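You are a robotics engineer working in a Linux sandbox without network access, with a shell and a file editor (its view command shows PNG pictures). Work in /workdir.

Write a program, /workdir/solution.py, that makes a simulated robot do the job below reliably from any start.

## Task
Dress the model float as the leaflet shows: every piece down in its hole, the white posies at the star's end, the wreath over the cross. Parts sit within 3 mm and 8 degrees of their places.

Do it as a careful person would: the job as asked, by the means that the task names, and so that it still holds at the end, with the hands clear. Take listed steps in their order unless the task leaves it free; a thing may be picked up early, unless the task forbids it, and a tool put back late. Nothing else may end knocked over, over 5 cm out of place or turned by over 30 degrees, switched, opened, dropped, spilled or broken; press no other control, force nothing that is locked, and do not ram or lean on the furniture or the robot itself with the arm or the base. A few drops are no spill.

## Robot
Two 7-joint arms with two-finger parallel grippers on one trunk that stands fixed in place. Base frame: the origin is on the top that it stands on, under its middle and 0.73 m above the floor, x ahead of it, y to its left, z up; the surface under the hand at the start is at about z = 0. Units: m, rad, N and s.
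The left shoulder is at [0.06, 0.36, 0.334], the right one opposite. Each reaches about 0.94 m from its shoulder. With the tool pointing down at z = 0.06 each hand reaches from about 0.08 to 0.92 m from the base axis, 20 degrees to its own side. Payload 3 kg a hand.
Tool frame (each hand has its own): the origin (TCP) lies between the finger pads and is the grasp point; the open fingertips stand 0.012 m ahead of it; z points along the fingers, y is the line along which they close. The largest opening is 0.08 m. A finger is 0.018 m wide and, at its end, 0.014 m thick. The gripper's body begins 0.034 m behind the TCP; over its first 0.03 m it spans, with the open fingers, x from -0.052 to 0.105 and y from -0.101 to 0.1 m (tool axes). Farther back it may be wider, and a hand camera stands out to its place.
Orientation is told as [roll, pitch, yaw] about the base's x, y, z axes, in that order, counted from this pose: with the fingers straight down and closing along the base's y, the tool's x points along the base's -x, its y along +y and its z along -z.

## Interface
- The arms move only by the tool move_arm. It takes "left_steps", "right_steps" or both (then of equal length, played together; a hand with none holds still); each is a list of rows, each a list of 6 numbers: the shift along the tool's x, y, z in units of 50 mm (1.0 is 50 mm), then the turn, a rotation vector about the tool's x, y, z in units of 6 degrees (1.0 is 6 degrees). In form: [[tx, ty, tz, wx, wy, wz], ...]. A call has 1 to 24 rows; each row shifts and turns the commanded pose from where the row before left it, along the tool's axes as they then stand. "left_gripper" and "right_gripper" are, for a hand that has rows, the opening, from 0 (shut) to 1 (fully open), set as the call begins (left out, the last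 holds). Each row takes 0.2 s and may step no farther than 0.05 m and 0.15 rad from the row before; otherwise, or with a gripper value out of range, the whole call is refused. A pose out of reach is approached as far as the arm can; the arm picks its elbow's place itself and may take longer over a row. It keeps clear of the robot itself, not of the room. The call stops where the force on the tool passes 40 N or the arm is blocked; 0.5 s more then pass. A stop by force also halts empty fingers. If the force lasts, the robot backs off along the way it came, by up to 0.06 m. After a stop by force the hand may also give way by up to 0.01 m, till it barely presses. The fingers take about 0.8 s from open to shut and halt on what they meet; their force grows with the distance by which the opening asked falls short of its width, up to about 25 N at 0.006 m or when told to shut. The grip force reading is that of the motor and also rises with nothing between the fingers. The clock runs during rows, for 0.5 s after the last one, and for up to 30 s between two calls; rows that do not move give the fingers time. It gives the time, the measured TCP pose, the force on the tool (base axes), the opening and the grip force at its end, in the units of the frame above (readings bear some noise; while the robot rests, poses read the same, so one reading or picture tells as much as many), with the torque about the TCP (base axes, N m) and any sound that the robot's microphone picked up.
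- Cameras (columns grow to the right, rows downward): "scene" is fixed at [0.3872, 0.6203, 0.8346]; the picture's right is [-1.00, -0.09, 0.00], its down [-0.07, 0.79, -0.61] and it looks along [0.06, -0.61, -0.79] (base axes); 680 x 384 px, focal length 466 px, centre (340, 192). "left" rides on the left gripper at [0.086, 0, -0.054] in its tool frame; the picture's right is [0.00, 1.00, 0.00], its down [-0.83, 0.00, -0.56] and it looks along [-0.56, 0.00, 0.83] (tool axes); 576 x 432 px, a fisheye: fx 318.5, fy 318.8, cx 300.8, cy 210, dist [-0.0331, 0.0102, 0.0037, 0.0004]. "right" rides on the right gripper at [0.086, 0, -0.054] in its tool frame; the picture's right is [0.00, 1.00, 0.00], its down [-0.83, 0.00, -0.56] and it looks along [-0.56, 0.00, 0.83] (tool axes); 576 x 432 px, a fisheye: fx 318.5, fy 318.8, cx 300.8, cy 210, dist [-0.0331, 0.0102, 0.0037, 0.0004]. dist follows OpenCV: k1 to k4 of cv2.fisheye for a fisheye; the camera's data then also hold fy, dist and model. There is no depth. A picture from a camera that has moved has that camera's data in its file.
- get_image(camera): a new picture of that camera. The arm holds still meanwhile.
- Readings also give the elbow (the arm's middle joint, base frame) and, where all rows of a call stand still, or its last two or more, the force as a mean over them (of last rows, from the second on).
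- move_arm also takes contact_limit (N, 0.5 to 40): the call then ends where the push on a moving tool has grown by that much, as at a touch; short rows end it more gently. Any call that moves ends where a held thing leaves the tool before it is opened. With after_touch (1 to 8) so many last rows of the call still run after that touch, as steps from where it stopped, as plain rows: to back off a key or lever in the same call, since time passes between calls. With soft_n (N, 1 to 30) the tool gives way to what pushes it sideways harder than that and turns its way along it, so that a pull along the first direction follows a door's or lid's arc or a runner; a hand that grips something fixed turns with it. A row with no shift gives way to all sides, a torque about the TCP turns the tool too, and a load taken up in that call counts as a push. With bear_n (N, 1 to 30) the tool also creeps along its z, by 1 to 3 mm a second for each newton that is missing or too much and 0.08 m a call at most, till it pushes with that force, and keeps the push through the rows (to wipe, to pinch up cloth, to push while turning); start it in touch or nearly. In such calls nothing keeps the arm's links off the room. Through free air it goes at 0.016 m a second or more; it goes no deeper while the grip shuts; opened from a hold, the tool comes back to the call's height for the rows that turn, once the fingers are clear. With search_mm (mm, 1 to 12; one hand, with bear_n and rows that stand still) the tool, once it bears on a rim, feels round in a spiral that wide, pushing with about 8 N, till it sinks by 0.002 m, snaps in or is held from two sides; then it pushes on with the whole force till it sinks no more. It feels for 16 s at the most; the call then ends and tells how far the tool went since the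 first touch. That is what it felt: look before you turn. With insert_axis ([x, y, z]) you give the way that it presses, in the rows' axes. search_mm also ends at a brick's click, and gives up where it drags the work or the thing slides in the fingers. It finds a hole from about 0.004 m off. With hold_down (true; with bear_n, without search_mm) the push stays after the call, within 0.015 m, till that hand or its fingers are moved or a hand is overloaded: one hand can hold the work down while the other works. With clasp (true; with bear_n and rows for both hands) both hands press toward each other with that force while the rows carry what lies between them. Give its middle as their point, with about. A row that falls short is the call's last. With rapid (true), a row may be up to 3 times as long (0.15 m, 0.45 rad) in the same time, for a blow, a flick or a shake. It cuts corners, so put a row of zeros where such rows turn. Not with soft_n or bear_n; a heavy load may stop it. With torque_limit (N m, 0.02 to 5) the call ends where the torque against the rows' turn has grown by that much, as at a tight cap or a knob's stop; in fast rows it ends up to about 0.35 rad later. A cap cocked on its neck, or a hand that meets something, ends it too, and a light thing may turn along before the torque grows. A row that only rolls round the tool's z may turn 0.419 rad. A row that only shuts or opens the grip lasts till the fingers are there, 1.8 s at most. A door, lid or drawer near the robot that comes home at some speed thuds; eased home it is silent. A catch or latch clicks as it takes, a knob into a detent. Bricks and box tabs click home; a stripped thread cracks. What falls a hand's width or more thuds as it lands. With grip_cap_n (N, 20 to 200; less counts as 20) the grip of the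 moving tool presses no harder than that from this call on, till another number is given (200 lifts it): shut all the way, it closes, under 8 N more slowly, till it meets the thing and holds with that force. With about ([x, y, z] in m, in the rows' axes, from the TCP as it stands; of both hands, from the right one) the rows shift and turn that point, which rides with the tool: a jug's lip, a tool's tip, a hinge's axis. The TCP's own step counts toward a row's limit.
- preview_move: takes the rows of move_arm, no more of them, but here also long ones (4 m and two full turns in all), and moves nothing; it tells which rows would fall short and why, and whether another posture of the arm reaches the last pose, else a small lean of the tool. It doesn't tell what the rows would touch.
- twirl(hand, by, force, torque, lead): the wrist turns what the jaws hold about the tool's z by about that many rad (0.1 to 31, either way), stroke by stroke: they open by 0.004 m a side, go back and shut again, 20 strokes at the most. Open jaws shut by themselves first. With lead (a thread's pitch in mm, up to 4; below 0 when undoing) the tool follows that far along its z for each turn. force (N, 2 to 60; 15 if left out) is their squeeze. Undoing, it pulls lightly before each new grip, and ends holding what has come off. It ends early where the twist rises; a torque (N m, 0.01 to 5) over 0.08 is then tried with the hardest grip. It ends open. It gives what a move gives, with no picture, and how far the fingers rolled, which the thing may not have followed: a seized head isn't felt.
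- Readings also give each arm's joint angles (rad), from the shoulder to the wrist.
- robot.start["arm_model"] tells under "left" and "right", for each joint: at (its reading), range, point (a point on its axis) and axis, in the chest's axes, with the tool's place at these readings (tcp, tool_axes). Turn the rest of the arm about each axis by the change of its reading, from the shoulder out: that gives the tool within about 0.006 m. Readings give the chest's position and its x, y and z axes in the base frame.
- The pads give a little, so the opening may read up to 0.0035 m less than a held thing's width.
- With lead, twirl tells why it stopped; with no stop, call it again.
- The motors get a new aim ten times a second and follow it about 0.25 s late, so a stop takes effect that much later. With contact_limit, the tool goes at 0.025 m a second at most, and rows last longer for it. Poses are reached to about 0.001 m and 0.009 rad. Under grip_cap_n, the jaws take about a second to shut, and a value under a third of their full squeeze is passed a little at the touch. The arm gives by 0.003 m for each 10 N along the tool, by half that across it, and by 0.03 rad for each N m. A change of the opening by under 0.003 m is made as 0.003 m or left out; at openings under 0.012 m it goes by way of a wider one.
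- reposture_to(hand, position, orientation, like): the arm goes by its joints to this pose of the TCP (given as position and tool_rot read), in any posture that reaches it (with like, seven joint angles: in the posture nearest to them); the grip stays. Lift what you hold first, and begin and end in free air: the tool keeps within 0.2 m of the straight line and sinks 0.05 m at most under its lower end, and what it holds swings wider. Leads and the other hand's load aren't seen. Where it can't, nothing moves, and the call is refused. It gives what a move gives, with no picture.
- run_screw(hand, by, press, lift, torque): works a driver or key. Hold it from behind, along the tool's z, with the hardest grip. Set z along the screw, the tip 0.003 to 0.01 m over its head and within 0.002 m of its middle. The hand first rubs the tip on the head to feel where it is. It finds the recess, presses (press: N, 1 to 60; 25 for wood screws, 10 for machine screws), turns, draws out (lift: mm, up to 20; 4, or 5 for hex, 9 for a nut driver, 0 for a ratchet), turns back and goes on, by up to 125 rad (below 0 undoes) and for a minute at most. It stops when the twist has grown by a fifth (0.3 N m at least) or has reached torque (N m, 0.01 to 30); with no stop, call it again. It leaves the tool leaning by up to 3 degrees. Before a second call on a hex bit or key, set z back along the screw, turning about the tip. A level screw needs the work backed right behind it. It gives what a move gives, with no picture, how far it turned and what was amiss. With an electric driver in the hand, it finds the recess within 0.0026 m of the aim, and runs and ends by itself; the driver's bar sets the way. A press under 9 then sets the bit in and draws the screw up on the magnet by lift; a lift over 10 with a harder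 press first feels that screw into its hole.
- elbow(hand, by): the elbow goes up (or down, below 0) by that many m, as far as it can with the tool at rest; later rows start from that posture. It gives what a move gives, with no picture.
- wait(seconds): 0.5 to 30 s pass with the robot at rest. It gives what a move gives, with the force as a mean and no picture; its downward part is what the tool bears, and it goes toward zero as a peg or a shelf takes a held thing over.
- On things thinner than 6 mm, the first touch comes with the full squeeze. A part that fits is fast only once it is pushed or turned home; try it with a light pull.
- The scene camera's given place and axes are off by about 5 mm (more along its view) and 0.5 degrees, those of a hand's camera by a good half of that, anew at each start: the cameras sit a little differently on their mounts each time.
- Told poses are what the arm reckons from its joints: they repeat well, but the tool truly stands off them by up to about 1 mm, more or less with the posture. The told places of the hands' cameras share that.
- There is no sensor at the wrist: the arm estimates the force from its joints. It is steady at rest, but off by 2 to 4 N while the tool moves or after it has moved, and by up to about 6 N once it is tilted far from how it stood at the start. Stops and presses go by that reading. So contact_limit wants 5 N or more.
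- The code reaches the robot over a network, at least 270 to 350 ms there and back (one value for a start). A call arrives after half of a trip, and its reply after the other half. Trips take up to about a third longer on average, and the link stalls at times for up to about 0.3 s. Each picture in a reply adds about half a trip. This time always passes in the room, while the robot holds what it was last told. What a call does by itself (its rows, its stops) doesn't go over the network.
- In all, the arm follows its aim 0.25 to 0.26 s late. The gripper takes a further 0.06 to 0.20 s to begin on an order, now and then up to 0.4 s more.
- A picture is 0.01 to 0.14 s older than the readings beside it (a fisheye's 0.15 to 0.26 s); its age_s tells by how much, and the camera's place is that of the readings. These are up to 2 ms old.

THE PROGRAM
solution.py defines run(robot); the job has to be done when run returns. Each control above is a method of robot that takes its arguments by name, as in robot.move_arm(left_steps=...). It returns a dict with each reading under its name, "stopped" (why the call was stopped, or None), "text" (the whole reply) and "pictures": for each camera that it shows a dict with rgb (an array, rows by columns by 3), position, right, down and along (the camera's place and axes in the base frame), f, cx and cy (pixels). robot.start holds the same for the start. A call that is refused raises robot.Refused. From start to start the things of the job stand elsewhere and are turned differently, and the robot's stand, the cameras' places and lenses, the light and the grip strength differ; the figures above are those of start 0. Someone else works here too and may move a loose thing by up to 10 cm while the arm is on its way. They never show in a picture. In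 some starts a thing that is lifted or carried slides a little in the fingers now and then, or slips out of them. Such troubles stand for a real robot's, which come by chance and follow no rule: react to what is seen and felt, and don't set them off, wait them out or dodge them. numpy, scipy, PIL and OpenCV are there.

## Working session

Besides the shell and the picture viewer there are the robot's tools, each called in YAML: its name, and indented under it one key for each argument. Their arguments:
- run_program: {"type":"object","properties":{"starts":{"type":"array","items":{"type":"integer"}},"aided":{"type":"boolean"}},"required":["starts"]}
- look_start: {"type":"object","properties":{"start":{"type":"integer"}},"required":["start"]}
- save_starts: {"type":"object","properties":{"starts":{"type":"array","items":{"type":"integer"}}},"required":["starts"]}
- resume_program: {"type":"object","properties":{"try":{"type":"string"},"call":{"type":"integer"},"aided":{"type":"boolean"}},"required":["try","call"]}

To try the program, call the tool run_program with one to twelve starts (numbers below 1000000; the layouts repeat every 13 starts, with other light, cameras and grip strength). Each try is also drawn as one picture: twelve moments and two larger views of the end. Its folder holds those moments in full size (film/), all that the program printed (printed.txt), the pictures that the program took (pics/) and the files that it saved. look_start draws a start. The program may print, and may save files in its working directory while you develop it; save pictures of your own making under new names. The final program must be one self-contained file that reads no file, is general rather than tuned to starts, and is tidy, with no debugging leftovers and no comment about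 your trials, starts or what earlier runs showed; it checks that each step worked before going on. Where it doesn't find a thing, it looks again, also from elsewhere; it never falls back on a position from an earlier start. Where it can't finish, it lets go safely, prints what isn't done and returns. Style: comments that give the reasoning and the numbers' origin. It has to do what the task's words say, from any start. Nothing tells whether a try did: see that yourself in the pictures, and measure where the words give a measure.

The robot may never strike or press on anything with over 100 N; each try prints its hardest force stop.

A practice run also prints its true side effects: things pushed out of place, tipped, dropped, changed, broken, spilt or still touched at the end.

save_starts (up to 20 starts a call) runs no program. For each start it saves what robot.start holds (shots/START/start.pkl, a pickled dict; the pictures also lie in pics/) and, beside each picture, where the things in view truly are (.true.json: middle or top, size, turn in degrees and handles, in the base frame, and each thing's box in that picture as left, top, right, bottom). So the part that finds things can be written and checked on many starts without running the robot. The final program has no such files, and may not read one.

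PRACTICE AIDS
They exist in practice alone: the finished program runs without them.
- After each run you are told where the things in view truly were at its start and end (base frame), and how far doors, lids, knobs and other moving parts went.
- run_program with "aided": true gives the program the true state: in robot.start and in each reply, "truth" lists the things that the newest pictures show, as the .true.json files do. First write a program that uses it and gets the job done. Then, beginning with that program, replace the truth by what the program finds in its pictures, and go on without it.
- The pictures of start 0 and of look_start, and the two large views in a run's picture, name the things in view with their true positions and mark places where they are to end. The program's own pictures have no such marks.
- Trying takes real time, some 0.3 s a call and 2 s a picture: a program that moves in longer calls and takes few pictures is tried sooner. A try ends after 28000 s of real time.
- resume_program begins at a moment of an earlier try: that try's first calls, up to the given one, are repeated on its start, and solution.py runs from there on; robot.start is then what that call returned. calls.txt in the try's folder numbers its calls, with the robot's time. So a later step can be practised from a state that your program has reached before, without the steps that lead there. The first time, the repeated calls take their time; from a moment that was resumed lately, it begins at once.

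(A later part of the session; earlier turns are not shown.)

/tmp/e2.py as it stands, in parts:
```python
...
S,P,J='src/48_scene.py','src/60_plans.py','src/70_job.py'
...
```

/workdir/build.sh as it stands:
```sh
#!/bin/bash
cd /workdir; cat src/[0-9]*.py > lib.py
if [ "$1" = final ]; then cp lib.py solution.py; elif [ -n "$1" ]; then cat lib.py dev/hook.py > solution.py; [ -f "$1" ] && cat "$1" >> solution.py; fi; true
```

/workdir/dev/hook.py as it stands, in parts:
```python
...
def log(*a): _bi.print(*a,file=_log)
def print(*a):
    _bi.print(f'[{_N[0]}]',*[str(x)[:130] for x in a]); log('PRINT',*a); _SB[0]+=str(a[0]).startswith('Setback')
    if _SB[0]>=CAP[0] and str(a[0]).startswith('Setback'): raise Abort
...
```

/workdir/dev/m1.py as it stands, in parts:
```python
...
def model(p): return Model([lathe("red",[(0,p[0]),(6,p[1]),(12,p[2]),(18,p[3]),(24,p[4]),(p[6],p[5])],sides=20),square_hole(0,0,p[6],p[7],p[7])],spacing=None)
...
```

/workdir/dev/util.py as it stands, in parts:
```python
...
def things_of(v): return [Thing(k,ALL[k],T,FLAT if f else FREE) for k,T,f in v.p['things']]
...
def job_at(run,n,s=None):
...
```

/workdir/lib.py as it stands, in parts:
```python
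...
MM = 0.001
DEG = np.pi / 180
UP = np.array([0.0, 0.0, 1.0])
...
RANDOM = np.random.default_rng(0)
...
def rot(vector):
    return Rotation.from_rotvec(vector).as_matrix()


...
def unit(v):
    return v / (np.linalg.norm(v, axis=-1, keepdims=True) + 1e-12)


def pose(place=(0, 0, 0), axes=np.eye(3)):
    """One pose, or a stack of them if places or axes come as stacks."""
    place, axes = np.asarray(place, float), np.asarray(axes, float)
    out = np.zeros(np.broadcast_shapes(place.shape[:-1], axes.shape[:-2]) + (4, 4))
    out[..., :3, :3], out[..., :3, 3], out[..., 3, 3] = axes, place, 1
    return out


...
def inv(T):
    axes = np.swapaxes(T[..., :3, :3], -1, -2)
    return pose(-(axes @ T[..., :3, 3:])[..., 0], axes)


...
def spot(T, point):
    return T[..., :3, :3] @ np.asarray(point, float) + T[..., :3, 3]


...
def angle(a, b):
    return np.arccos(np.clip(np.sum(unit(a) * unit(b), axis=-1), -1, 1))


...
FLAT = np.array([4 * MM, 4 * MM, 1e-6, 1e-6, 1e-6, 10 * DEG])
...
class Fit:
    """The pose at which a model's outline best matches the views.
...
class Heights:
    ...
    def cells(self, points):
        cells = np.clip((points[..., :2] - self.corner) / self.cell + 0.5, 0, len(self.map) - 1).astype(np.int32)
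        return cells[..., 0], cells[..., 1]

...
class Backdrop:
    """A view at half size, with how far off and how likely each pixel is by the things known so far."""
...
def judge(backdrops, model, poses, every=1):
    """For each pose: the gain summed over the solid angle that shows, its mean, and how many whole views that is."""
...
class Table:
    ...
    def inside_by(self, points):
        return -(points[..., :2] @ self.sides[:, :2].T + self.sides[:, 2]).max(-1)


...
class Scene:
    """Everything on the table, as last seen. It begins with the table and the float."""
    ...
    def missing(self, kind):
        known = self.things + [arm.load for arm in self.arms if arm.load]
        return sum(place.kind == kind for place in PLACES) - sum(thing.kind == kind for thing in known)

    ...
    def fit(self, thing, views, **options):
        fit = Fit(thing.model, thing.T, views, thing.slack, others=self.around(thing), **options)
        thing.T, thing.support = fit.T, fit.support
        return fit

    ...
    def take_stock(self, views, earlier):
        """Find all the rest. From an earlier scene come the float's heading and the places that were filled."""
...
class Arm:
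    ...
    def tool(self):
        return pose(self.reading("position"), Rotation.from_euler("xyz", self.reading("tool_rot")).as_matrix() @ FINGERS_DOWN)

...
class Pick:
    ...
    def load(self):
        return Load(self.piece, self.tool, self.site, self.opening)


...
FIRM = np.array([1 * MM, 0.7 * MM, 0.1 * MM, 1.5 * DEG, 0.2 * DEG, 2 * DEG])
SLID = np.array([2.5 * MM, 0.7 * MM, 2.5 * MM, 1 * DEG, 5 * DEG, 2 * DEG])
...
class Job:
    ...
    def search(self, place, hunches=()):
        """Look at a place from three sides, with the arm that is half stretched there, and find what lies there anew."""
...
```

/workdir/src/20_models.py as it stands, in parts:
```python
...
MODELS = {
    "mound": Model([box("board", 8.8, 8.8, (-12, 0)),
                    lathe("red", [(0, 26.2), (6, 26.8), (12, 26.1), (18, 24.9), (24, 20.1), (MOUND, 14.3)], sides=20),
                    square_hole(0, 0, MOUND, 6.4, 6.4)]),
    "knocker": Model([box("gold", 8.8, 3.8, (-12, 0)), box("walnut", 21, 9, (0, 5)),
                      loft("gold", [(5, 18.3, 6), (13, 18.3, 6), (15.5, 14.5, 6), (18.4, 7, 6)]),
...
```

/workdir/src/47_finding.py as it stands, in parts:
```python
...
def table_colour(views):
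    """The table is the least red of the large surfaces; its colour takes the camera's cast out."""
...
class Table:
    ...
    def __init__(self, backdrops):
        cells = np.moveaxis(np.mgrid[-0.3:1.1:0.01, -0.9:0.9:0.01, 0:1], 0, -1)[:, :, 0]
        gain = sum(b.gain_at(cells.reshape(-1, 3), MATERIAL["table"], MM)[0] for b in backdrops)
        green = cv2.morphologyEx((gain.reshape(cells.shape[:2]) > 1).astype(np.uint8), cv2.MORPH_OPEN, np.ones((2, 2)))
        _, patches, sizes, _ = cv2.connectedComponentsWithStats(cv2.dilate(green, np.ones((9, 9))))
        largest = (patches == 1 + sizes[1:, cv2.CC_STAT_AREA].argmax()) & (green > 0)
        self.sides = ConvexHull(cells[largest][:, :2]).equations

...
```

View /workdir/pics/a.png

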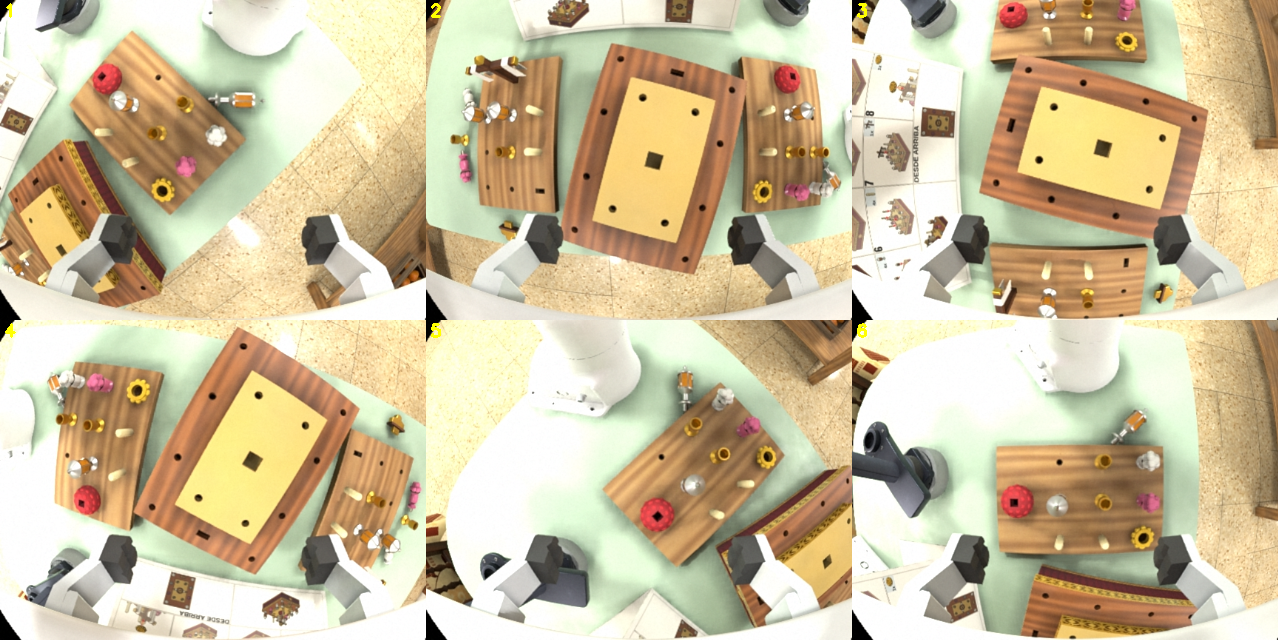

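```bash
cd /workdir; export OMP_NUM_THREADS=1 OPENBLAS_NUM_THREADS=1; sed -n '1,/^class Table/p' src/47_finding.py | cut -c1-200; sed -n '1,92p' src/30_seeing.py | sed -n '/def __init__/,/def project/p' | head -40
cat > /tmp/a.py <<'EOF'
from dev.util import *
for d in sorted(glob.glob('runs/019*')+glob.glob('runs/020*')):
    run=d[5:]; out=[]
    for ns in (range(1,7),range(7,13)):
        V=[rv(run,n) for n in ns]; out.append((table_colour(V).round(2),'sat %.2f'%np.mean([(v.rgb.min(2)>250).mean() for v in V]),'mean %d'%np.mean([v.rgb.mean() for v in V])))
    print(run,*out[0],'|',*out[1])
EOF
python /tmp/a.py
```

```text
# ---------------------------------------------------------------- finding things by colour and shape

TINT_LOW, TINT_STEP, TINT_COUNT = np.array([-0.2, -1.8, -2.6]), np.array([0.015, 0.025, 0.2]), (114, 96, 18)
HALF_SIZE = np.stack(np.meshgrid(np.arange(288), np.arange(216)), -1).reshape(-1, 2) * 2.0


def likelihoods():
    """For each material and each tint, the logarithm of that tint's likelihood."""
    tint = np.indices(TINT_COUNT, np.float32).reshape(3, -1).T * np.float32(TINT_STEP) + np.float32(TINT_LOW)
    table = {}
    for name, (*mean, s_red, s_blue, s_light, red_blue, red_light, blue_light) in COLOURS.items():
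        red, blue, light = (tint - np.float32(mean)).T
        far = (((red - red_blue * blue - red_light * light) / s_red) ** 2
               + ((blue - blue_light * light) / s_blue) ** 2 + (light / s_light) ** 2)
        # Student's t with 6 degrees of freedom: its tails take in glints and deep shade.
        table[name] = 0.07 / (s_red * s_blue * s_light) * (1 + far / 6) ** -4.5
    table["anything"] = np.mean(list(table.values()), axis=0)
    table["skirt"] = np.maximum(table["skirt"], table["band"] / 2)  # it has a gilt fringe
    table["walnut"] = np.maximum(table["walnut"], table["hole"])  # in shade it is black
    for metal in ("gold", "silver"):
        table[metal] = np.maximum(table[metal], 5 * (tint[:, 2] > 0.35))  # glints
    table["paper"] = table["robot"] = np.maximum(table["white"], table["anything"])
    # The floor of 0.05 lets a pixel that fits nothing, as on an edge, count for nothing.
    return np.log(np.array([table[name] for name in MATERIAL]) + 0.05).astype(np.float32)


LIKELIHOOD = likelihoods()


def tints(view, white):
    light = np.log(view.smooth[::2, ::2].reshape(-1, 3) * (150 / white) + 8)  # the 8 tames the grain in the dark
    return np.stack([light[:, 0] - light[:, 1], light[:, 2] - light[:, 1], light.mean(1) - np.log(158)], 1)


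def table_colour(views):
    """The table is the least red of the large surfaces; its colour takes the camera's cast out."""
    rgb = np.vstack([view.smooth[::6, ::6].reshape(-1, 3) for view in views])
    rgb = rgb[rgb.min(1) > 40]
    hue = np.log(rgb[:, [0, 2]] / rgb[:, [1]])
    alike = hue[:, 0] < np.percentile(hue[:, 0], 15)
    for _ in range(3):
        alike = np.linalg.norm(hue - np.median(hue[alike], axis=0), axis=1) < 0.04
    return np.exp(np.insert(np.median(hue[alike], axis=0), 1, 0)) * np.median(rgb[alike, 1])


class Backdrop:
    """A view at half size, with how far off and how likely each pixel is by the things known so far."""

    def __init__(self, view, table=None, things=()):
        self.view, self.rays = view, view.rays(HALF_SIZE).astype(np.float32)
        steps = np.clip((tints(view, view.white) - TINT_LOW) / TINT_STEP + 0.5, 0, np.array(TINT_COUNT) - 1)
        self.tint = np.ravel_multi_index(steps.astype(int).T, TINT_COUNT).astype(np.int32)
        self.depth = view.eye[2] / np.maximum(-self.rays[:, 2], 0.05)
        self.known = LIKELIHOOD[MATERIAL["anything"], self.tint]
        if table is not None:
            on_table = table.inside_by(view.eye + self.rays * self.depth[:, None]) > 0.015
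            beyond = np.max([LIKELIHOOD[MATERIAL[name], self.tint] for name in ("table", "floor", "robot")], axis=0)
            self.known = np.where(on_table, LIKELIHOOD[MATERIAL["table"], self.tint], beyond)
        self.depth = np.minimum(self.depth, view.behind_hand(self.rays, 1.5 * MM))
        self.depth[np.linalg.norm(HALF_SIZE - view.middle, axis=1) > 325] = 0  # outside the lens's circle
        for thing in [*view.robot_parts, *things]:
            self.paint(thing)

    def paint(self, thing):
        depth, material = thing.model.cast(thing.T, self.view.eye, self.rays)
        front = depth < self.depth
        self.depth[front], self.known[front] = depth[front], LIKELIHOOD[material[front], self.tint[front]]

    def with_things(self, things):
        more = copy.copy(self)
        more.depth, more.known = self.depth.copy(), self.known.copy()
        for thing in things:
            more.paint(thing)
        return more

    def gain(self, x, y, z, materials, behind):
        """For points in the camera's axes: by how much their materials explain the picture better, and if they show."""
        column, row = (np.rint(v / 2).astype(np.int32) for v in self.view.image_of(x, y, z))
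        pixel = np.clip(row, 0, 215) * 288 + np.clip(column, 0, 287)
        shows = (pixel == row * 288 + column) & (column < 288) & (np.sqrt(x * x + y * y + z * z) < self.depth[pixel] + behind)
        return np.clip(LIKELIHOOD[materials, self.tint[pixel]] - self.known[pixel], -3, 3) * shows, shows

    def gain_at(self, points, materials, behind):
        return self.gain(*carry(inv(self.view.camera), points).T, materials, behind)

    def likelihood_at(self, points, material):
        """How much more the points that show look like this material than like a hole."""
        return np.sum(self.gain_at(points, MATERIAL[material], 3 * MM)[0] - self.gain_at(points, MATERIAL["hole"], 3 * MM)[0])


def judge(backdrops, model, poses, every=1):
    """For each pose: the gain summed over the solid angle that shows, its mean, and how many whole views that is."""
    total, area, views = np.zeros((3, len(poses)))
    for backdrop in backdrops:
        T = (inv(backdrop.view.camera) @ poses).astype(np.float32)
        shown = model.shown[((spot(inv(T), (0, 0, 0)) - model.centre) @ SIDES.T).argmax(1), ::every]
        points = T[:, :3, :3] @ model.skin[::every].T.astype(np.float32) + T[:, :3, 3:]
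        gain, shows = backdrop.gain(*np.swapaxes(points, 0, 1), model.skin_materials[::every], 3 * MM)
        shown = shown / (points * points).sum(1)
        total += (gain * shown).sum(1)
        area += (shows * shown).sum(1)
        views += (shows * shown).sum(1) / shown.sum(1)
    return total, total / np.maximum(area, 1e-9), views


def distinct(poses, totals, count, turns):
    """The best of the poses that differ by 40 degrees or 4 cm, for a thing that has so many like turns about its axis."""
    chosen, totals = [], totals.copy()
    while len(chosen) < count and np.isfinite(totals).any():
        chosen.append(poses[totals.argmax()])
        change = inv(chosen[-1]) @ poses
        spin = np.angle(np.exp(1j * turns * np.arctan2(change[:, 1, 0], change[:, 0, 0]))) / max(turns, 1)
        totals[(change[:, 2, 2] > np.cos(40 * DEG)) & (np.abs(spin) < 40 * DEG)
               & (np.linalg.norm(change[:, :3, 3], axis=1) < 0.04)] = -np.inf
    return np.array(chosen)


def climb(backdrops, model, poses, spreads, rounds, every=1):
    """Better each pose by ever smaller random changes (three shifts, three turns). Gives the poses and their totals."""
    for shrink in 0.72 ** np.arange(rounds):
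        change = RANDOM.normal(size=(20, len(poses), 6)) * spreads * shrink
        change[0] = 0
        centres = spot(poses, model.centre)
        tries = pose(centres + change[..., :3], rot(change[..., 3:].reshape(-1, 3)).reshape(20, -1, 3, 3)) @ shifted(poses, -centres)
        totals = judge(backdrops, model, tries.reshape(-1, 4, 4), every)[0].reshape(20, -1)
        poses = tries[totals.argmax(0), np.arange(len(poses))]
    return poses, totals.max(0)


def facing(backdrops, point, count):
    """The views that show a point largest."""
    seeing = [b for b in backdrops if b.view.inside(b.view.project(point), -20)]
    return sorted(seeing, key=lambda b: np.linalg.norm(b.view.eye - point))[:count]


class Table:
    def __init__(self, picture, mount, white, tool, opening, robot_parts=()):
        self.rgb = np.asarray(picture["rgb"])
        self.focal = float(picture["f"]), float(picture["fy"])
        self.middle = float(picture["cx"]), float(picture["cy"])
        self.dist = [float(k) for k in picture["dist"]]
        self.mount, self.white = mount, white  # the arm's own arrays, so what is learnt later holds here too
        self.tool, self.opening, self.robot_parts = tool, opening, list(robot_parts)
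        self.smooth = cv2.GaussianBlur(self.rgb.astype(np.float32), (0, 0), 0.6)

    @property
    def camera(self):
        """It is reckoned from the tool's pose, so that an error of that shifts the fingers and what is seen alike."""
        return self.tool @ CAMERA @ self.mount

    @property
    def eye(self):
        return self.camera[:3, 3]

    def bend(self, theta):
        t2, k = theta * theta, self.dist
        return 1 + t2 * (k[0] + t2 * (k[1] + t2 * (k[2] + t2 * k[3])))

    def project(self, points):
019_start52 [156.65 175.55 157.55] sat 0.00 mean 138 | [143.27 161.11 138.28] sat 0.00 mean 122
019_start53 [137.   159.79 141.89] sat 0.00 mean 119 | [137.12 151.42 129.97] sat 0.00 mean 115
019_start54 [129.24 147.29 128.11] sat 0.00 mean 112 | [136.62 150.2  132.59] sat 0.00 mean 112
019_start55 [194.14 215.43 181.51] sat 0.12 mean 185 | [145.78 173.43 154.24] sat 0.00 mean 128
019_start56 [120.95 140.56 123.94] sat 0.00 mean 105 | [119.21 135.69 118.19] sat 0.00 mean 101
019_start57 [124.75 141.97 127.2 ] sat 0.00 mean 112 | [135.53 153.89 131.91] sat 0.00 mean 116
020_start58 [148.87 165.73 144.65] sat 0.00 mean 123 | [152.63 174.81 153.35] sat 0.00 mean 131
020_start59 [123.15 139.63 123.48] sat 0.00 mean 104 | [133.39 147.   129.33] sat 0.00 mean 117
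020_start60 [140.8  153.29 132.42] sat 0.00 mean 118 | [140.26 140.48 114.28] sat 0.00 mean 107
020_start61 [155.56 181.7  153.39] sat 0.01 mean 139 | [153.52 175.49 151.09] sat 0.00 mean 132
020_start62 [157.04 167.37 135.71] sat 0.00 mean 122 | [156.95 170.07 137.69] sat 0.00 mean 130
020_start63 [170.5  181.46 154.91] sat 0.00 mean 137 | [181.88 196.72 167.28] sat 0.00 mean 149
020_start64 [153.92 165.72 143.36] sat 0.00 mean 132 | [131.23 146.51 127.1 ] sat 0.00 mean 110
```

```bash
cd /workdir; export OMP_NUM_THREADS=1 OPENBLAS_NUM_THREADS=1; sed -n '/^STAND_SOLIDS/,/^STAND = /p' src/20_models.py | cut -c1-220
cat > dev/resurvey.py <<'EOF'
# python -m dev.resurvey run.. : the first survey of a run again, offline
from dev.util import *
import sys
def again(run,plot=False,gain=None):
    last=rv(run,30); J,_=job_at(run,30,0)
    V=[rv(run,n) for n in range(1,13)]; M={}
    for n in range(19,200):
        v=rv(run,n); M.setdefault(v.side,v)
        if len(M)==2: break
    for v in V:
        v.mount=M[v.side].mount if v.side in M else v.mount
        if gain: v.rgb=np.clip(v.rgb*gain,0,255).astype(np.uint8); v.smooth=cv2.GaussianBlur(v.rgb.astype(np.float32),(0,0),.6)
    for side in('left','right'):
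        w=table_colour([v for v in V if v.side==side])
        for v in V:
            if v.side==side: v.white=w
    for a in J.arms: a.load=None
    S=Scene(V,J.arms); S.fit(S.float,V,spreads=(6,4,2,1)); B=S.take_stock(V,None)
    print(run,gain,'boards',len(S.boards),'leaflet',S.leaflet is not None,'missing',{k:S.missing(k) for k in MODELS if S.missing(k)},'odd',[(p.kind,(p.centre*1e3).round().tolist(),p.slack is FLAT) for p in S.loose if p.T[2,2]<.99],flush=True)
    if plot:
        g=np.moveaxis(np.mgrid[1.0:-0.3:-0.04,0.8:-0.8:-0.02],0,-1)
        for r in S.table.inside_by(g): print(''.join('#' if x>0 else '.' for x in r))
    return S,V,B
if __name__=='__main__':
    for run in sys.argv[1:]:
        run,_,g=run.partition('x'); again(run,len(sys.argv)==2,float(g) if g else None)
EOF
python -m dev.resurvey 019_start55
```

```text
STAND_SOLIDS = [lathe("robot", [(0, 50), (60, 50)], (10, 3)), box("robot", (-65, 65), 35, (60, 130)),
                lathe("robot", [(130, 26), (900, 26)])] + [solid for y in (-360, 360) for solid in (
                    box("robot", (-60, 80), (y - 92, y + 92), (0, 25)), box("robot", (-90, 60), (y - 70, y + 70), (25, 110)),
                    lathe("robot", [(0, 73), (30, 73), (140, 58)], (60, y)), lathe("robot", [(140, 58), (390, 58)], (60, y)))]
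STAND = Model(STAND_SOLIDS, spacing=None)
019_start55 None boards 2 leaflet True missing {'candlestick': 2, 'white posy': 1, 'pink posy': 1, 'lantern': 2, 'taper': 1, 'wreath': 1} odd [('white posy', [640.0, -333.0, 12.0], True), ('pink posy', [743.0, -238.0, 12.0], True), ('knocker', [751.0, -67.0, 9.0], True)]
................................................................................
...................................................#####........................
.................................................#########......................
...............................................#############....................
.............................................#################..................
...........................................#####################................
.........................................#########################..............
.......................................#############################............
.....................................#################################..........
.....................................###################################........
.....................................#####################################......
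.....................................######################################.....
....................................########################################....
....................................########################################....
....................................#########################################...
....................................#########################################...
...................................#########################################....
...................................########################################.....
...................................######################################.......
...................................##################################...........
..................................###############################...............
..................................###########################...................
..................................######################........................
..................................##################............................
..................................##############................................
..................................##########....................................
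................................................................................
................................................................................
................................................................................
................................................................................
................................................................................
................................................................................
................................................................................
```

```bash
cd /workdir; export OMP_NUM_THREADS=1 OPENBLAS_NUM_THREADS=1
cat > /tmp/e3.py <<'EOF'
from dev.sub import *
F='src/47_finding.py'
sub(F,'''np.ones((2, 2)))
        _, patches''','''np.ones((2, 2)))
        green[(np.abs(cells[..., 0] - 0.04) < 0.09) & (np.abs(cells[..., 1]) < 0.43)] = 1  # the robot stands on it, however bright it shows
        _, patches''')
EOF
python /tmp/e3.py; ./build.sh; python -m dev.resurvey 019_start55; python -m dev.resurvey 020_start63x1.3 020_start61x1.35 020_start58x1.4 019_start52x1.4 019_start56x0.6
```

```text
019_start55 None boards 2 leaflet True missing {} odd [('white posy', [640.0, -333.0, 12.0], True), ('pink posy', [744.0, -238.0, 12.0], True), ('knocker', [751.0, -67.0, 9.0], True), ('lantern', [212.0, 326.0, 13.0], True)]
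................................................................................
...................................................#####........................
.................................................#########......................
...............................................#############....................
.............................................#################..................
...........................................#####################................
.........................................#########################..............
.......................................#############################............
.....................................#################################..........
...................................#####################################........
.................................#########################################......
...............................############################################.....
.............................###############################################....
...........................#################################################....
.........................####################################################...
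.......................######################################################...
.....................#######################################################....
...................########################################################.....
..................#######################################################.......
..................######################################################........
..................####################################################..........
..................###################################################...........
...................################################################.............
...................###############################################..............
...................#############################################................
...................############################################.................
................................................................................
................................................................................
................................................................................
................................................................................
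................................................................................
................................................................................
................................................................................
020_start63 1.3 boards 2 leaflet True missing {} odd [('pink posy', [341.0, 324.0, 12.0], True), ('candlestick', [147.0, 265.0, 11.0], True), ('knocker', [709.0, -35.0, 9.0], True)]
020_start61 1.35 boards 2 leaflet True missing {} odd [('lantern', [119.0, 207.0, 13.0], True), ('candlestick', [129.0, 264.0, 11.0], True), ('candlestick', [730.0, -250.0, 11.0], True)]
020_start58 1.4 boards 2 leaflet True missing {} odd [('lantern', [252.0, 18.0, 40.0], False), ('knocker', [575.0, -25.0, 9.0], True), ('pink posy', [704.0, -239.0, 12.0], True), ('white posy', [298.0, 76.0, 33.0], False), ('pink posy', [363.0, 316.0, 12.0], True)]
019_start52 1.4 boards 2 leaflet True missing {} odd [('pink posy', [662.0, -347.0, 12.0], True), ('lantern', [252.0, 101.0, 33.0], True)]
019_start56 0.6 boards 2 leaflet True missing {'pink posy': 1} odd [('lantern', [455.0, -161.0, 43.0], False), ('pink posy', [601.0, -370.0, 12.0], True), ('white posy', [664.0, -298.0, 12.0], True), ('white posy', [261.0, 387.0, 12.0], True)]
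```

```bash
cd /workdir; export OMP_NUM_THREADS=1 OPENBLAS_NUM_THREADS=1
cat > dev/slides.py <<'EOF'
# views at which the logged load pose jumped, or was doubted: python -m dev.slides 019 020
from dev.util import *
import sys,re
def events(d):
    out=[]; n=None; prev=None; s=None
    for l in open(d+'/log.txt'):
        if m:=re.search(r'look \w+ v(\d+)',l): n=int(m.group(1)); s=None
        elif m:=re.search(r'fit find_load .* s([\d.]+) w',l): s=float(m.group(1))
        elif m:=re.match(r'\s+load ([a-z ]+) \[(.*?)\] \[(.*?)\]',l):
            t,a=(np.array(m.group(k).split(),float) for k in (2,3))
            p=load(f'{d}/v%03d.pkl'%n)
            if p['load'] is None: continue
            G=p['load'][1]
            dt,da=np.linalg.norm(t-G[:3,3]*1e3),angle(unit(a),G[:3,2])/DEG
            if dt>3.5 or da>4 or (s or 0)<.45: out.append((d[5:],n,m.group(1),s,round(dt,1),round(da),t,a))
    return out
if __name__=='__main__':
    E=[e for r in sys.argv[1:] for d in sorted(glob.glob(f'runs/{r}_*')) for e in events(d)]
    pickle.dump(E,open('/tmp/events.pkl','wb'))
    for k,e in enumerate(E): print(k,*e[:6])
EOF
python -m dev.slides 019 020
```

```text
0 019_start52 150 taper 0.41 3.0 4
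1 019_start52 162 taper 0.64 10.7 13
2 019_start52 163 taper 0.54 12.8 12
3 019_start52 169 taper 0.36 0.4 4
4 019_start53 41 candlestick 0.42 3.3 5
5 019_start53 42 candlestick 0.29 0.6 37
6 019_start53 72 candlestick 0.19 14.3 1
7 019_start53 84 candlestick 0.57 1.4 6
8 019_start53 96 candlestick 0.51 0.6 4
9 019_start53 109 white posy 0.72 3.9 5
10 019_start53 128 white posy 0.69 1.9 6
11 019_start53 135 white posy 0.63 4.1 1
12 019_start53 191 taper 0.71 3.8 1
13 019_start53 203 taper 0.56 1.0 7
14 019_start53 215 cross 0.49 7.4 4
15 019_start54 47 knocker 0.62 4.4 2
16 019_start54 83 candlestick 0.49 2.8 22
17 019_start54 84 candlestick 0.28 1.1 20
18 019_start54 146 lantern 0.44 0.0 0
19 019_start54 162 lantern 0.18 14.2 8
20 019_start54 186 taper 0.29 0.0 0
21 019_start54 190 taper 0.56 3.6 1
22 019_start54 194 taper 0.44 0.0 0
23 019_start54 203 taper 0.61 3.6 1
24 019_start55 151 white posy 0.61 5.8 2
25 019_start55 167 lantern 0.41 3.6 0
26 019_start55 183 lantern 0.53 4.3 2
27 019_start55 187 lantern 0.38 6.5 10
28 019_start55 207 taper 0.38 0.0 0
29 019_start55 219 taper 0.47 5.4 8
30 019_start56 160 taper 0.34 0.0 0
31 019_start56 177 taper 0.62 2.0 5
32 019_start56 191 taper 0.59 0.7 4
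33 019_start56 214 taper 0.39 0.0 0
34 019_start57 42 knocker 0.69 0.5 4
35 019_start57 150 lantern 0.32 6.6 2
36 019_start57 155 lantern 0.5 3.8 5
37 019_start57 159 lantern 0.54 5.1 3
38 019_start57 175 taper 0.5 0.2 4
39 019_start57 186 taper 0.57 0.4 4
40 019_start57 193 taper 0.63 1.1 4
41 020_start58 133 pink posy 0.39 12.4 16
42 020_start58 160 lantern 0.46 4.3 5
43 020_start58 168 lantern 0.44 0.0 0
44 020_start59 133 lantern 0.54 1.0 6
45 020_start59 154 taper 0.57 0.8 4
46 020_start59 161 taper 0.42 8.2 8
47 020_start59 190 cross 0.56 7.9 5
48 020_start60 33 mound 0.4 1.3 21
49 020_start60 37 mound 0.39 3.4 1
50 020_start60 48 mound 0.46 2.7 16
51 020_start60 59 knocker 0.55 5.7 15
52 020_start60 60 knocker 0.56 6.9 4
53 020_start60 146 lantern 0.35 4.3 3
54 020_start60 154 lantern 0.42 0.0 0
55 020_start60 166 lantern 0.29 16.6 1
56 020_start60 182 taper 0.44 0.0 0
57 020_start60 190 taper 0.44 0.0 0
58 020_start60 198 taper 0.33 0.0 0
59 020_start60 202 taper 0.76 3.8 0
60 020_start61 116 candlestick 0.35 0.1 0
61 020_start61 119 candlestick 0.39 18.0 6
62 020_start61 129 candlestick 0.41 0.1 0
63 020_start61 132 candlestick 0.42 0.1 0
64 020_start61 133 candlestick 0.42 0.1 0
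65 020_start61 147 candlestick 0.41 0.1 0
66 020_start61 156 candlestick 0.41 0.1 0
67 020_start61 158 candlestick 0.43 0.1 0
68 020_start61 160 candlestick 0.41 0.1 0
69 020_start61 161 candlestick 0.44 0.1 0
70 020_start61 165 candlestick 0.44 0.1 0
71 020_start61 167 candlestick 0.42 0.1 0
72 020_start61 168 candlestick 0.42 0.1 0
73 020_start61 171 candlestick 0.42 0.1 0
74 020_start61 172 candlestick 0.38 0.1 0
75 020_start61 174 candlestick 0.42 0.1 0
76 020_start61 175 candlestick 0.43 0.1 0
77 020_start61 178 candlestick 0.42 0.1 0
78 020_start61 185 candlestick 0.38 0.1 0
79 020_start61 186 candlestick 0.41 0.1 0
80 020_start61 187 candlestick 0.38 19.2 9
81 020_start61 190 candlestick 0.41 4.1 25
82 020_start61 194 candlestick 0.54 3.3 33
83 020_start61 294 taper 0.54 1.9 6
84 020_start61 300 taper 0.56 0.2 5
85 020_start61 365 taper 0.64 2.4 5
86 020_start61 366 taper None 35.0 28
87 020_start62 79 knocker 0.56 4.6 3
88 020_start62 86 knocker 0.56 6.2 11
89 020_start62 140 white posy 0.63 3.7 1
90 020_start62 231 taper 0.6 3.8 0
91 020_start63 117 candlestick 0.41 1.1 24
92 020_start63 196 taper 0.64 0.6 4
93 020_start63 201 taper 0.54 7.7 4
94 020_start63 209 taper 0.44 0.0 0
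95 020_start63 211 taper 0.56 2.4 6
96 020_start63 219 taper 0.62 1.0 5
97 020_start64 94 knocker 0.64 4.5 2
98 020_start64 98 knocker 0.48 6.8 1
99 020_start64 134 candlestick 0.4 1.5 19
100 020_start64 190 lantern 0.42 0.1 0
101 020_start64 209 lantern 0.29 45.0 21
102 020_start64 216 lantern 0.44 0.0 0
103 020_start64 251 taper 0.6 4.1 22
104 020_start64 254 taper 0.62 1.7 15
```

```bash
cd /workdir; export OMP_NUM_THREADS=1 OPENBLAS_NUM_THREADS=1
cat > dev/slides2.py <<'EOF'
from dev.util import *
import sys
E=load('/tmp/events.pkl'); TAB=load('dev/scene0.pkl')[0]
def both(run,n):
    v=rv(run,n); kind,T,G=v.p['load']; model=MODELS[kind]; tool=v.tool; things=things_of(v)
    c=spot(tool@T,model.centre)
    others=[o for o in things if np.linalg.norm(o.centre-c)<o.model.radius+model.radius]
    firm=Fit(model,tool@G,[v],FIRM,tool,others,spreads=(5,2.5,1.5))
    b=[Backdrop(v,TAB,things)]
    spread=np.array([7*MM,0,11*MM,0,12*DEG,0])
    slides=RANDOM.normal(size=(2000,6))*spread; slides[::2,4]*=4
    for count,share in((8,.25),(5,0)):
        poses=tool@pose(slides[:,:3],rot(slides[:,3:]))@G
        top=np.argsort(-judge(b,model,poses,every=2)[0])[:count]
        slides=np.repeat(slides[top],60,0)+RANDOM.normal(size=(60*count,6))*spread*share
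    fits=[Fit(model,P,[v],SLID,tool,others,spreads=(6,4,2.5,1.5)) for P in [*poses[top],tool@G]]
    for f in [firm,*fits]: f.total,f.mean,f.views=np.ravel(judge(b,model,f.T[None]))
    return v,kind,G,firm,fits
if __name__=='__main__':
    R=[]
    for k,e in enumerate(E):
        if e[0]=='020_start61' and e[2]=='candlestick' and e[1] not in(116,119,147,187,190): continue
        v,kind,G,firm,fits=both(*e[:2]); s=max(fits,key=lambda f:f.support)
        m=inv(v.tool@G)@s.T
        print(k,e[0][9:],e[1],kind[:5],'firm s%.2f n%d c%.2f m%.1f | slid s%.2f n%d c%.2f m%.1f  d%.0f a%.0f'%(firm.support,firm.count,firm.total,firm.mean,s.support,s.count,s.total,s.mean,np.linalg.norm(m[:3,3])*1e3,angle(m[:3,2],UP)/DEG),flush=True)
        R.append((k,e,firm,fits))
    pickle.dump(R,open('/tmp/slid2.pkl','wb'))
EOF
python -m dev.slides2
```

```text
0 52 150 taper firm s0.41 n73 c0.09 m2.0 | slid s0.56 n78 c0.08 m1.6  d3 a4
1 52 162 taper firm s0.64 n24 c0.03 m2.0 | slid s0.72 n47 c0.03 m2.0  d2 a0
2 52 163 taper firm s0.54 n23 c0.03 m2.7 | slid s0.60 n51 c0.04 m2.3  d10 a3
3 52 169 taper firm s0.36 n69 c0.09 m2.5 | slid s0.50 n66 c0.10 m2.4  d0 a4
4 53 41 candl firm s0.42 n77 c0.09 m2.1 | slid s0.65 n76 c0.09 m2.2  d3 a5
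5 53 42 candl firm s0.29 n207 c0.15 m1.4 | slid s0.82 n177 c0.18 m2.6  d1 a38
6 53 72 candl firm s0.19 n160 c-0.02 m-0.3 | slid s0.62 n165 c0.19 m2.1  d12 a6
7 53 84 candl firm s0.57 n87 c0.08 m1.2 | slid s0.71 n85 c0.09 m1.2  d3 a1
8 53 96 candl firm s0.51 n141 c0.19 m2.6 | slid s0.56 n156 c0.19 m2.3  d4 a2
9 53 109 white firm s0.72 n218 c0.17 m1.5 | slid s0.74 n217 c0.15 m1.2  d4 a5
10 53 128 white firm s0.69 n292 c0.31 m2.1 | slid s0.72 n295 c0.34 m2.2  d2 a7
11 53 135 white firm s0.63 n239 c0.22 m2.6 | slid s0.73 n244 c0.24 m2.6  d4 a1
12 53 191 taper firm s0.71 n42 c0.15 m2.8 | slid s0.71 n59 c0.13 m2.3  d5 a7
13 53 203 taper firm s0.56 n75 c0.12 m2.3 | slid s0.74 n71 c0.14 m2.3  d0 a5
14 53 215 cross firm s0.49 n515 c0.68 m2.4 | slid s0.60 n544 c0.62 m2.2  d7 a4
15 54 47 knock firm s0.62 n172 c0.12 m1.9 | slid s0.73 n168 c0.12 m2.0  d4 a3
16 54 83 candl firm s0.49 n81 c0.02 m0.5 | slid s0.69 n75 c0.02 m0.7  d2 a16
17 54 84 candl firm s0.28 n88 c0.03 m1.0 | slid s0.68 n111 c0.05 m1.0  d1 a20
18 54 146 lante firm s0.44 n220 c0.23 m1.6 | slid s0.50 n205 c0.22 m1.7  d3 a5
19 54 162 lante firm s0.18 n185 c0.10 m0.7 | slid s0.33 n275 c0.41 m1.5  d91 a124
20 54 186 taper firm s0.29 n72 c0.10 m2.3 | slid s0.31 n68 c0.10 m2.3  d2 a2
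21 54 190 taper firm s0.56 n41 c0.04 m1.0 | slid s0.63 n51 c0.04 m0.9  d38 a111
22 54 194 taper firm s0.44 n66 c0.08 m2.0 | slid s0.59 n70 c0.09 m2.0  d1 a3
23 54 203 taper firm s0.61 n68 c0.11 m2.5 | slid s0.77 n78 c0.10 m2.4  d2 a2
24 55 151 white firm s0.61 n233 c0.22 m2.6 | slid s0.72 n238 c0.24 m2.6  d4 a1
25 55 167 lante firm s0.41 n192 c0.20 m1.6 | slid s0.64 n209 c0.22 m1.5  d3 a0
26 55 183 lante firm s0.53 n178 c0.33 m2.3 | slid s0.70 n210 c0.37 m2.4  d4 a1
27 55 187 lante firm s0.38 n242 c0.08 m0.7 | slid s0.37 n236 c0.13 m1.2  d4 a5
28 55 207 taper firm s0.38 n71 c0.12 m2.6 | slid s0.50 n68 c0.11 m2.8  d3 a1
29 55 219 taper firm s0.47 n51 c0.03 m0.7 | slid s0.53 n60 c0.01 m0.1  d6 a10
30 56 160 taper firm s0.34 n64 c0.10 m2.4 | slid s0.39 n74 c0.14 m2.7  d32 a176
31 56 177 taper firm s0.62 n71 c0.10 m2.3 | slid s0.71 n76 c0.09 m1.9  d2 a3
32 56 191 taper firm s0.59 n68 c0.08 m1.8 | slid s0.75 n71 c0.07 m1.6  d1 a2
33 56 214 taper firm s0.39 n76 c0.10 m2.3 | slid s0.47 n73 c0.11 m2.5  d1 a4
34 57 42 knock firm s0.69 n152 c0.08 m1.9 | slid s0.73 n147 c0.08 m2.0  d2 a4
35 57 150 lante firm s0.32 n198 c0.32 m2.3 | slid s0.60 n191 c0.36 m2.5  d7 a7
36 57 155 lante firm s0.50 n268 c0.39 m2.2 | slid s0.61 n297 c0.40 m2.4  d4 a5
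37 57 159 lante firm s0.54 n207 c0.08 m0.6 | slid s0.65 n175 c0.08 m0.6  d5 a3
38 57 175 taper firm s0.50 n70 c0.07 m1.8 | slid s0.67 n73 c0.07 m1.6  d0 a4
39 57 186 taper firm s0.57 n72 c0.09 m2.1 | slid s0.74 n68 c0.08 m2.0  d0 a4
40 57 193 taper firm s0.63 n67 c0.12 m2.5 | slid s0.75 n73 c0.11 m2.3  d1 a5
41 58 133 pink  firm s0.39 n295 c0.09 m0.6 | slid s0.40 n425 c0.19 m1.0  d38 a43
42 58 160 lante firm s0.46 n217 c0.27 m1.9 | slid s0.69 n217 c0.28 m1.8  d5 a5
43 58 168 lante firm s0.44 n208 c0.14 m0.9 | slid s0.58 n215 c0.15 m1.0  d3 a1
44 59 133 lante firm s0.54 n212 c0.28 m2.1 | slid s0.68 n225 c0.29 m2.0  d2 a1
45 59 154 taper firm s0.57 n77 c0.17 m2.7 | slid s0.74 n76 c0.16 m2.6  d1 a4
46 59 161 taper firm s0.42 n70 c0.08 m1.6 | slid s0.55 n77 c0.08 m1.4  d5 a9
47 59 190 cross firm s0.56 n513 c0.56 m2.1 | slid s0.66 n559 c0.58 m2.1  d8 a5
48 60 33 mound firm s0.40 n220 c0.40 m1.5 | slid s0.44 n234 c0.43 m1.5  d10 a98
49 60 37 mound firm s0.39 n181 c0.30 m1.4 | slid s0.51 n199 c0.26 m1.1  d4 a1
50 60 48 mound firm s0.46 n200 c0.52 m2.3 | slid s0.63 n199 c0.51 m2.1  d3 a2
51 60 59 knock firm s0.55 n148 c0.03 m0.8 | slid s0.65 n145 c0.05 m1.3  d1 a18
52 60 60 knock firm s0.56 n150 c0.05 m1.0 | slid s0.81 n148 c0.05 m1.4  d7 a4
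53 60 146 lante firm s0.35 n207 c0.13 m1.0 | slid s0.58 n220 c0.12 m0.9  d4 a3
54 60 154 lante firm s0.42 n210 c0.13 m1.0 | slid s0.59 n209 c0.10 m0.7  d3 a2
55 60 166 lante firm s0.29 n218 c0.06 m0.4 | slid s0.46 n198 c0.50 m1.7  d99 a96
56 60 182 taper firm s0.44 n71 c0.10 m2.0 | slid s0.54 n75 c0.09 m1.6  d2 a2
57 60 190 taper firm s0.44 n73 c0.12 m2.3 | slid s0.60 n79 c0.12 m2.1  d2 a2
58 60 198 taper firm s0.33 n76 c0.16 m2.7 | slid s0.40 n82 c0.17 m2.5  d6 a2
59 60 202 taper firm s0.76 n40 c0.14 m2.7 | slid s0.62 n69 c0.15 m2.2  d9 a15
60 61 116 candl firm s0.35 n84 c0.03 m1.0 | slid s0.44 n96 c0.02 m0.7  d3 a5
61 61 119 candl firm s0.39 n87 c0.02 m0.9 | slid s0.52 n119 c0.03 m0.6  d17 a6
65 61 147 candl firm s0.41 n112 c0.03 m0.5 | slid s0.43 n114 c0.02 m0.4  d1 a2
80 61 187 candl firm s0.38 n111 c0.08 m1.6 | slid s0.39 n102 c0.09 m1.9  d1 a1
81 61 190 candl firm s0.41 n87 c0.04 m1.7 | slid s0.73 n133 c0.12 m2.4  d5 a58
83 61 294 taper firm s0.54 n75 c0.11 m2.5 | slid s0.66 n82 c0.10 m2.0  d2 a6
84 61 300 taper firm s0.56 n72 c0.11 m2.5 | slid s0.75 n73 c0.12 m2.3  d1 a4
85 61 365 taper firm s0.64 n68 c0.07 m1.2 | slid s0.79 n70 c0.05 m0.9  d1 a5
86 61 366 taper firm s0.00 n0 c0.00 m0.0 | slid s0.67 n31 c0.01 m0.7  d52 a44
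87 62 79 knock firm s0.56 n168 c0.13 m1.9 | slid s0.68 n165 c0.13 m2.0  d5 a3
88 62 86 knock firm s0.56 n116 c0.16 m2.4 | slid s0.68 n114 c0.15 m2.6  d2 a3
89 62 140 white firm s0.63 n239 c-0.00 m-0.0 | slid s0.73 n250 c-0.00 m-0.0  d4 a1
90 62 231 taper firm s0.60 n74 c0.12 m2.5 | slid s0.82 n78 c0.11 m2.2  d4 a0
91 63 117 candl firm s0.41 n88 c-0.01 m-0.4 | slid s0.54 n71 c0.02 m0.8  d2 a9
92 63 196 taper firm s0.64 n70 c0.06 m1.5 | slid s0.74 n65 c0.06 m1.7  d1 a4
93 63 201 taper firm s0.54 n66 c0.06 m1.4 | slid s0.71 n68 c0.07 m1.7  d5 a0
94 63 209 taper firm s0.44 n65 c0.07 m1.7 | slid s0.48 n74 c0.05 m1.2  d2 a6
95 63 211 taper firm s0.56 n67 c0.09 m2.2 | slid s0.65 n72 c0.07 m1.8  d1 a4
96 63 219 taper firm s0.62 n71 c0.11 m2.4 | slid s0.77 n73 c0.10 m2.2  d2 a2
97 64 94 knock firm s0.64 n170 c0.10 m2.0 | slid s0.79 n167 c0.13 m2.2  d4 a2
98 64 98 knock firm s0.48 n117 c0.13 m2.2 | slid s0.60 n180 c0.17 m2.1  d8 a28
99 64 134 candl firm s0.40 n103 c0.05 m1.3 | slid s0.47 n114 c0.07 m1.4  d3 a4
100 64 190 lante firm s0.42 n207 c0.11 m0.8 | slid s0.59 n211 c0.10 m0.8  d1 a3
101 64 209 lante firm s0.29 n175 c-0.12 m-2.1 | slid s0.32 n167 c-0.13 m-1.7  d1 a4
102 64 216 lante firm s0.44 n291 c0.15 m0.9 | slid s0.46 n292 c0.13 m0.7  d1 a1
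103 64 251 taper firm s0.60 n76 c0.06 m1.3 | slid s0.69 n67 c0.06 m1.3  d2 a3
104 64 254 taper firm s0.62 n84 c0.02 m0.4 | slid s0.76 n85 c0.03 m0.5  d5 a14
```

```bash
cd /workdir && wc -l src/*.py
```

```text
    95 src/10_geometry.py
   223 src/20_models.py
   238 src/30_seeing.py
   131 src/45_clearance.py
   203 src/47_finding.py
   278 src/48_scene.py
   190 src/50_arms.py
   472 src/60_plans.py
   510 src/70_job.py
  2340 total
```

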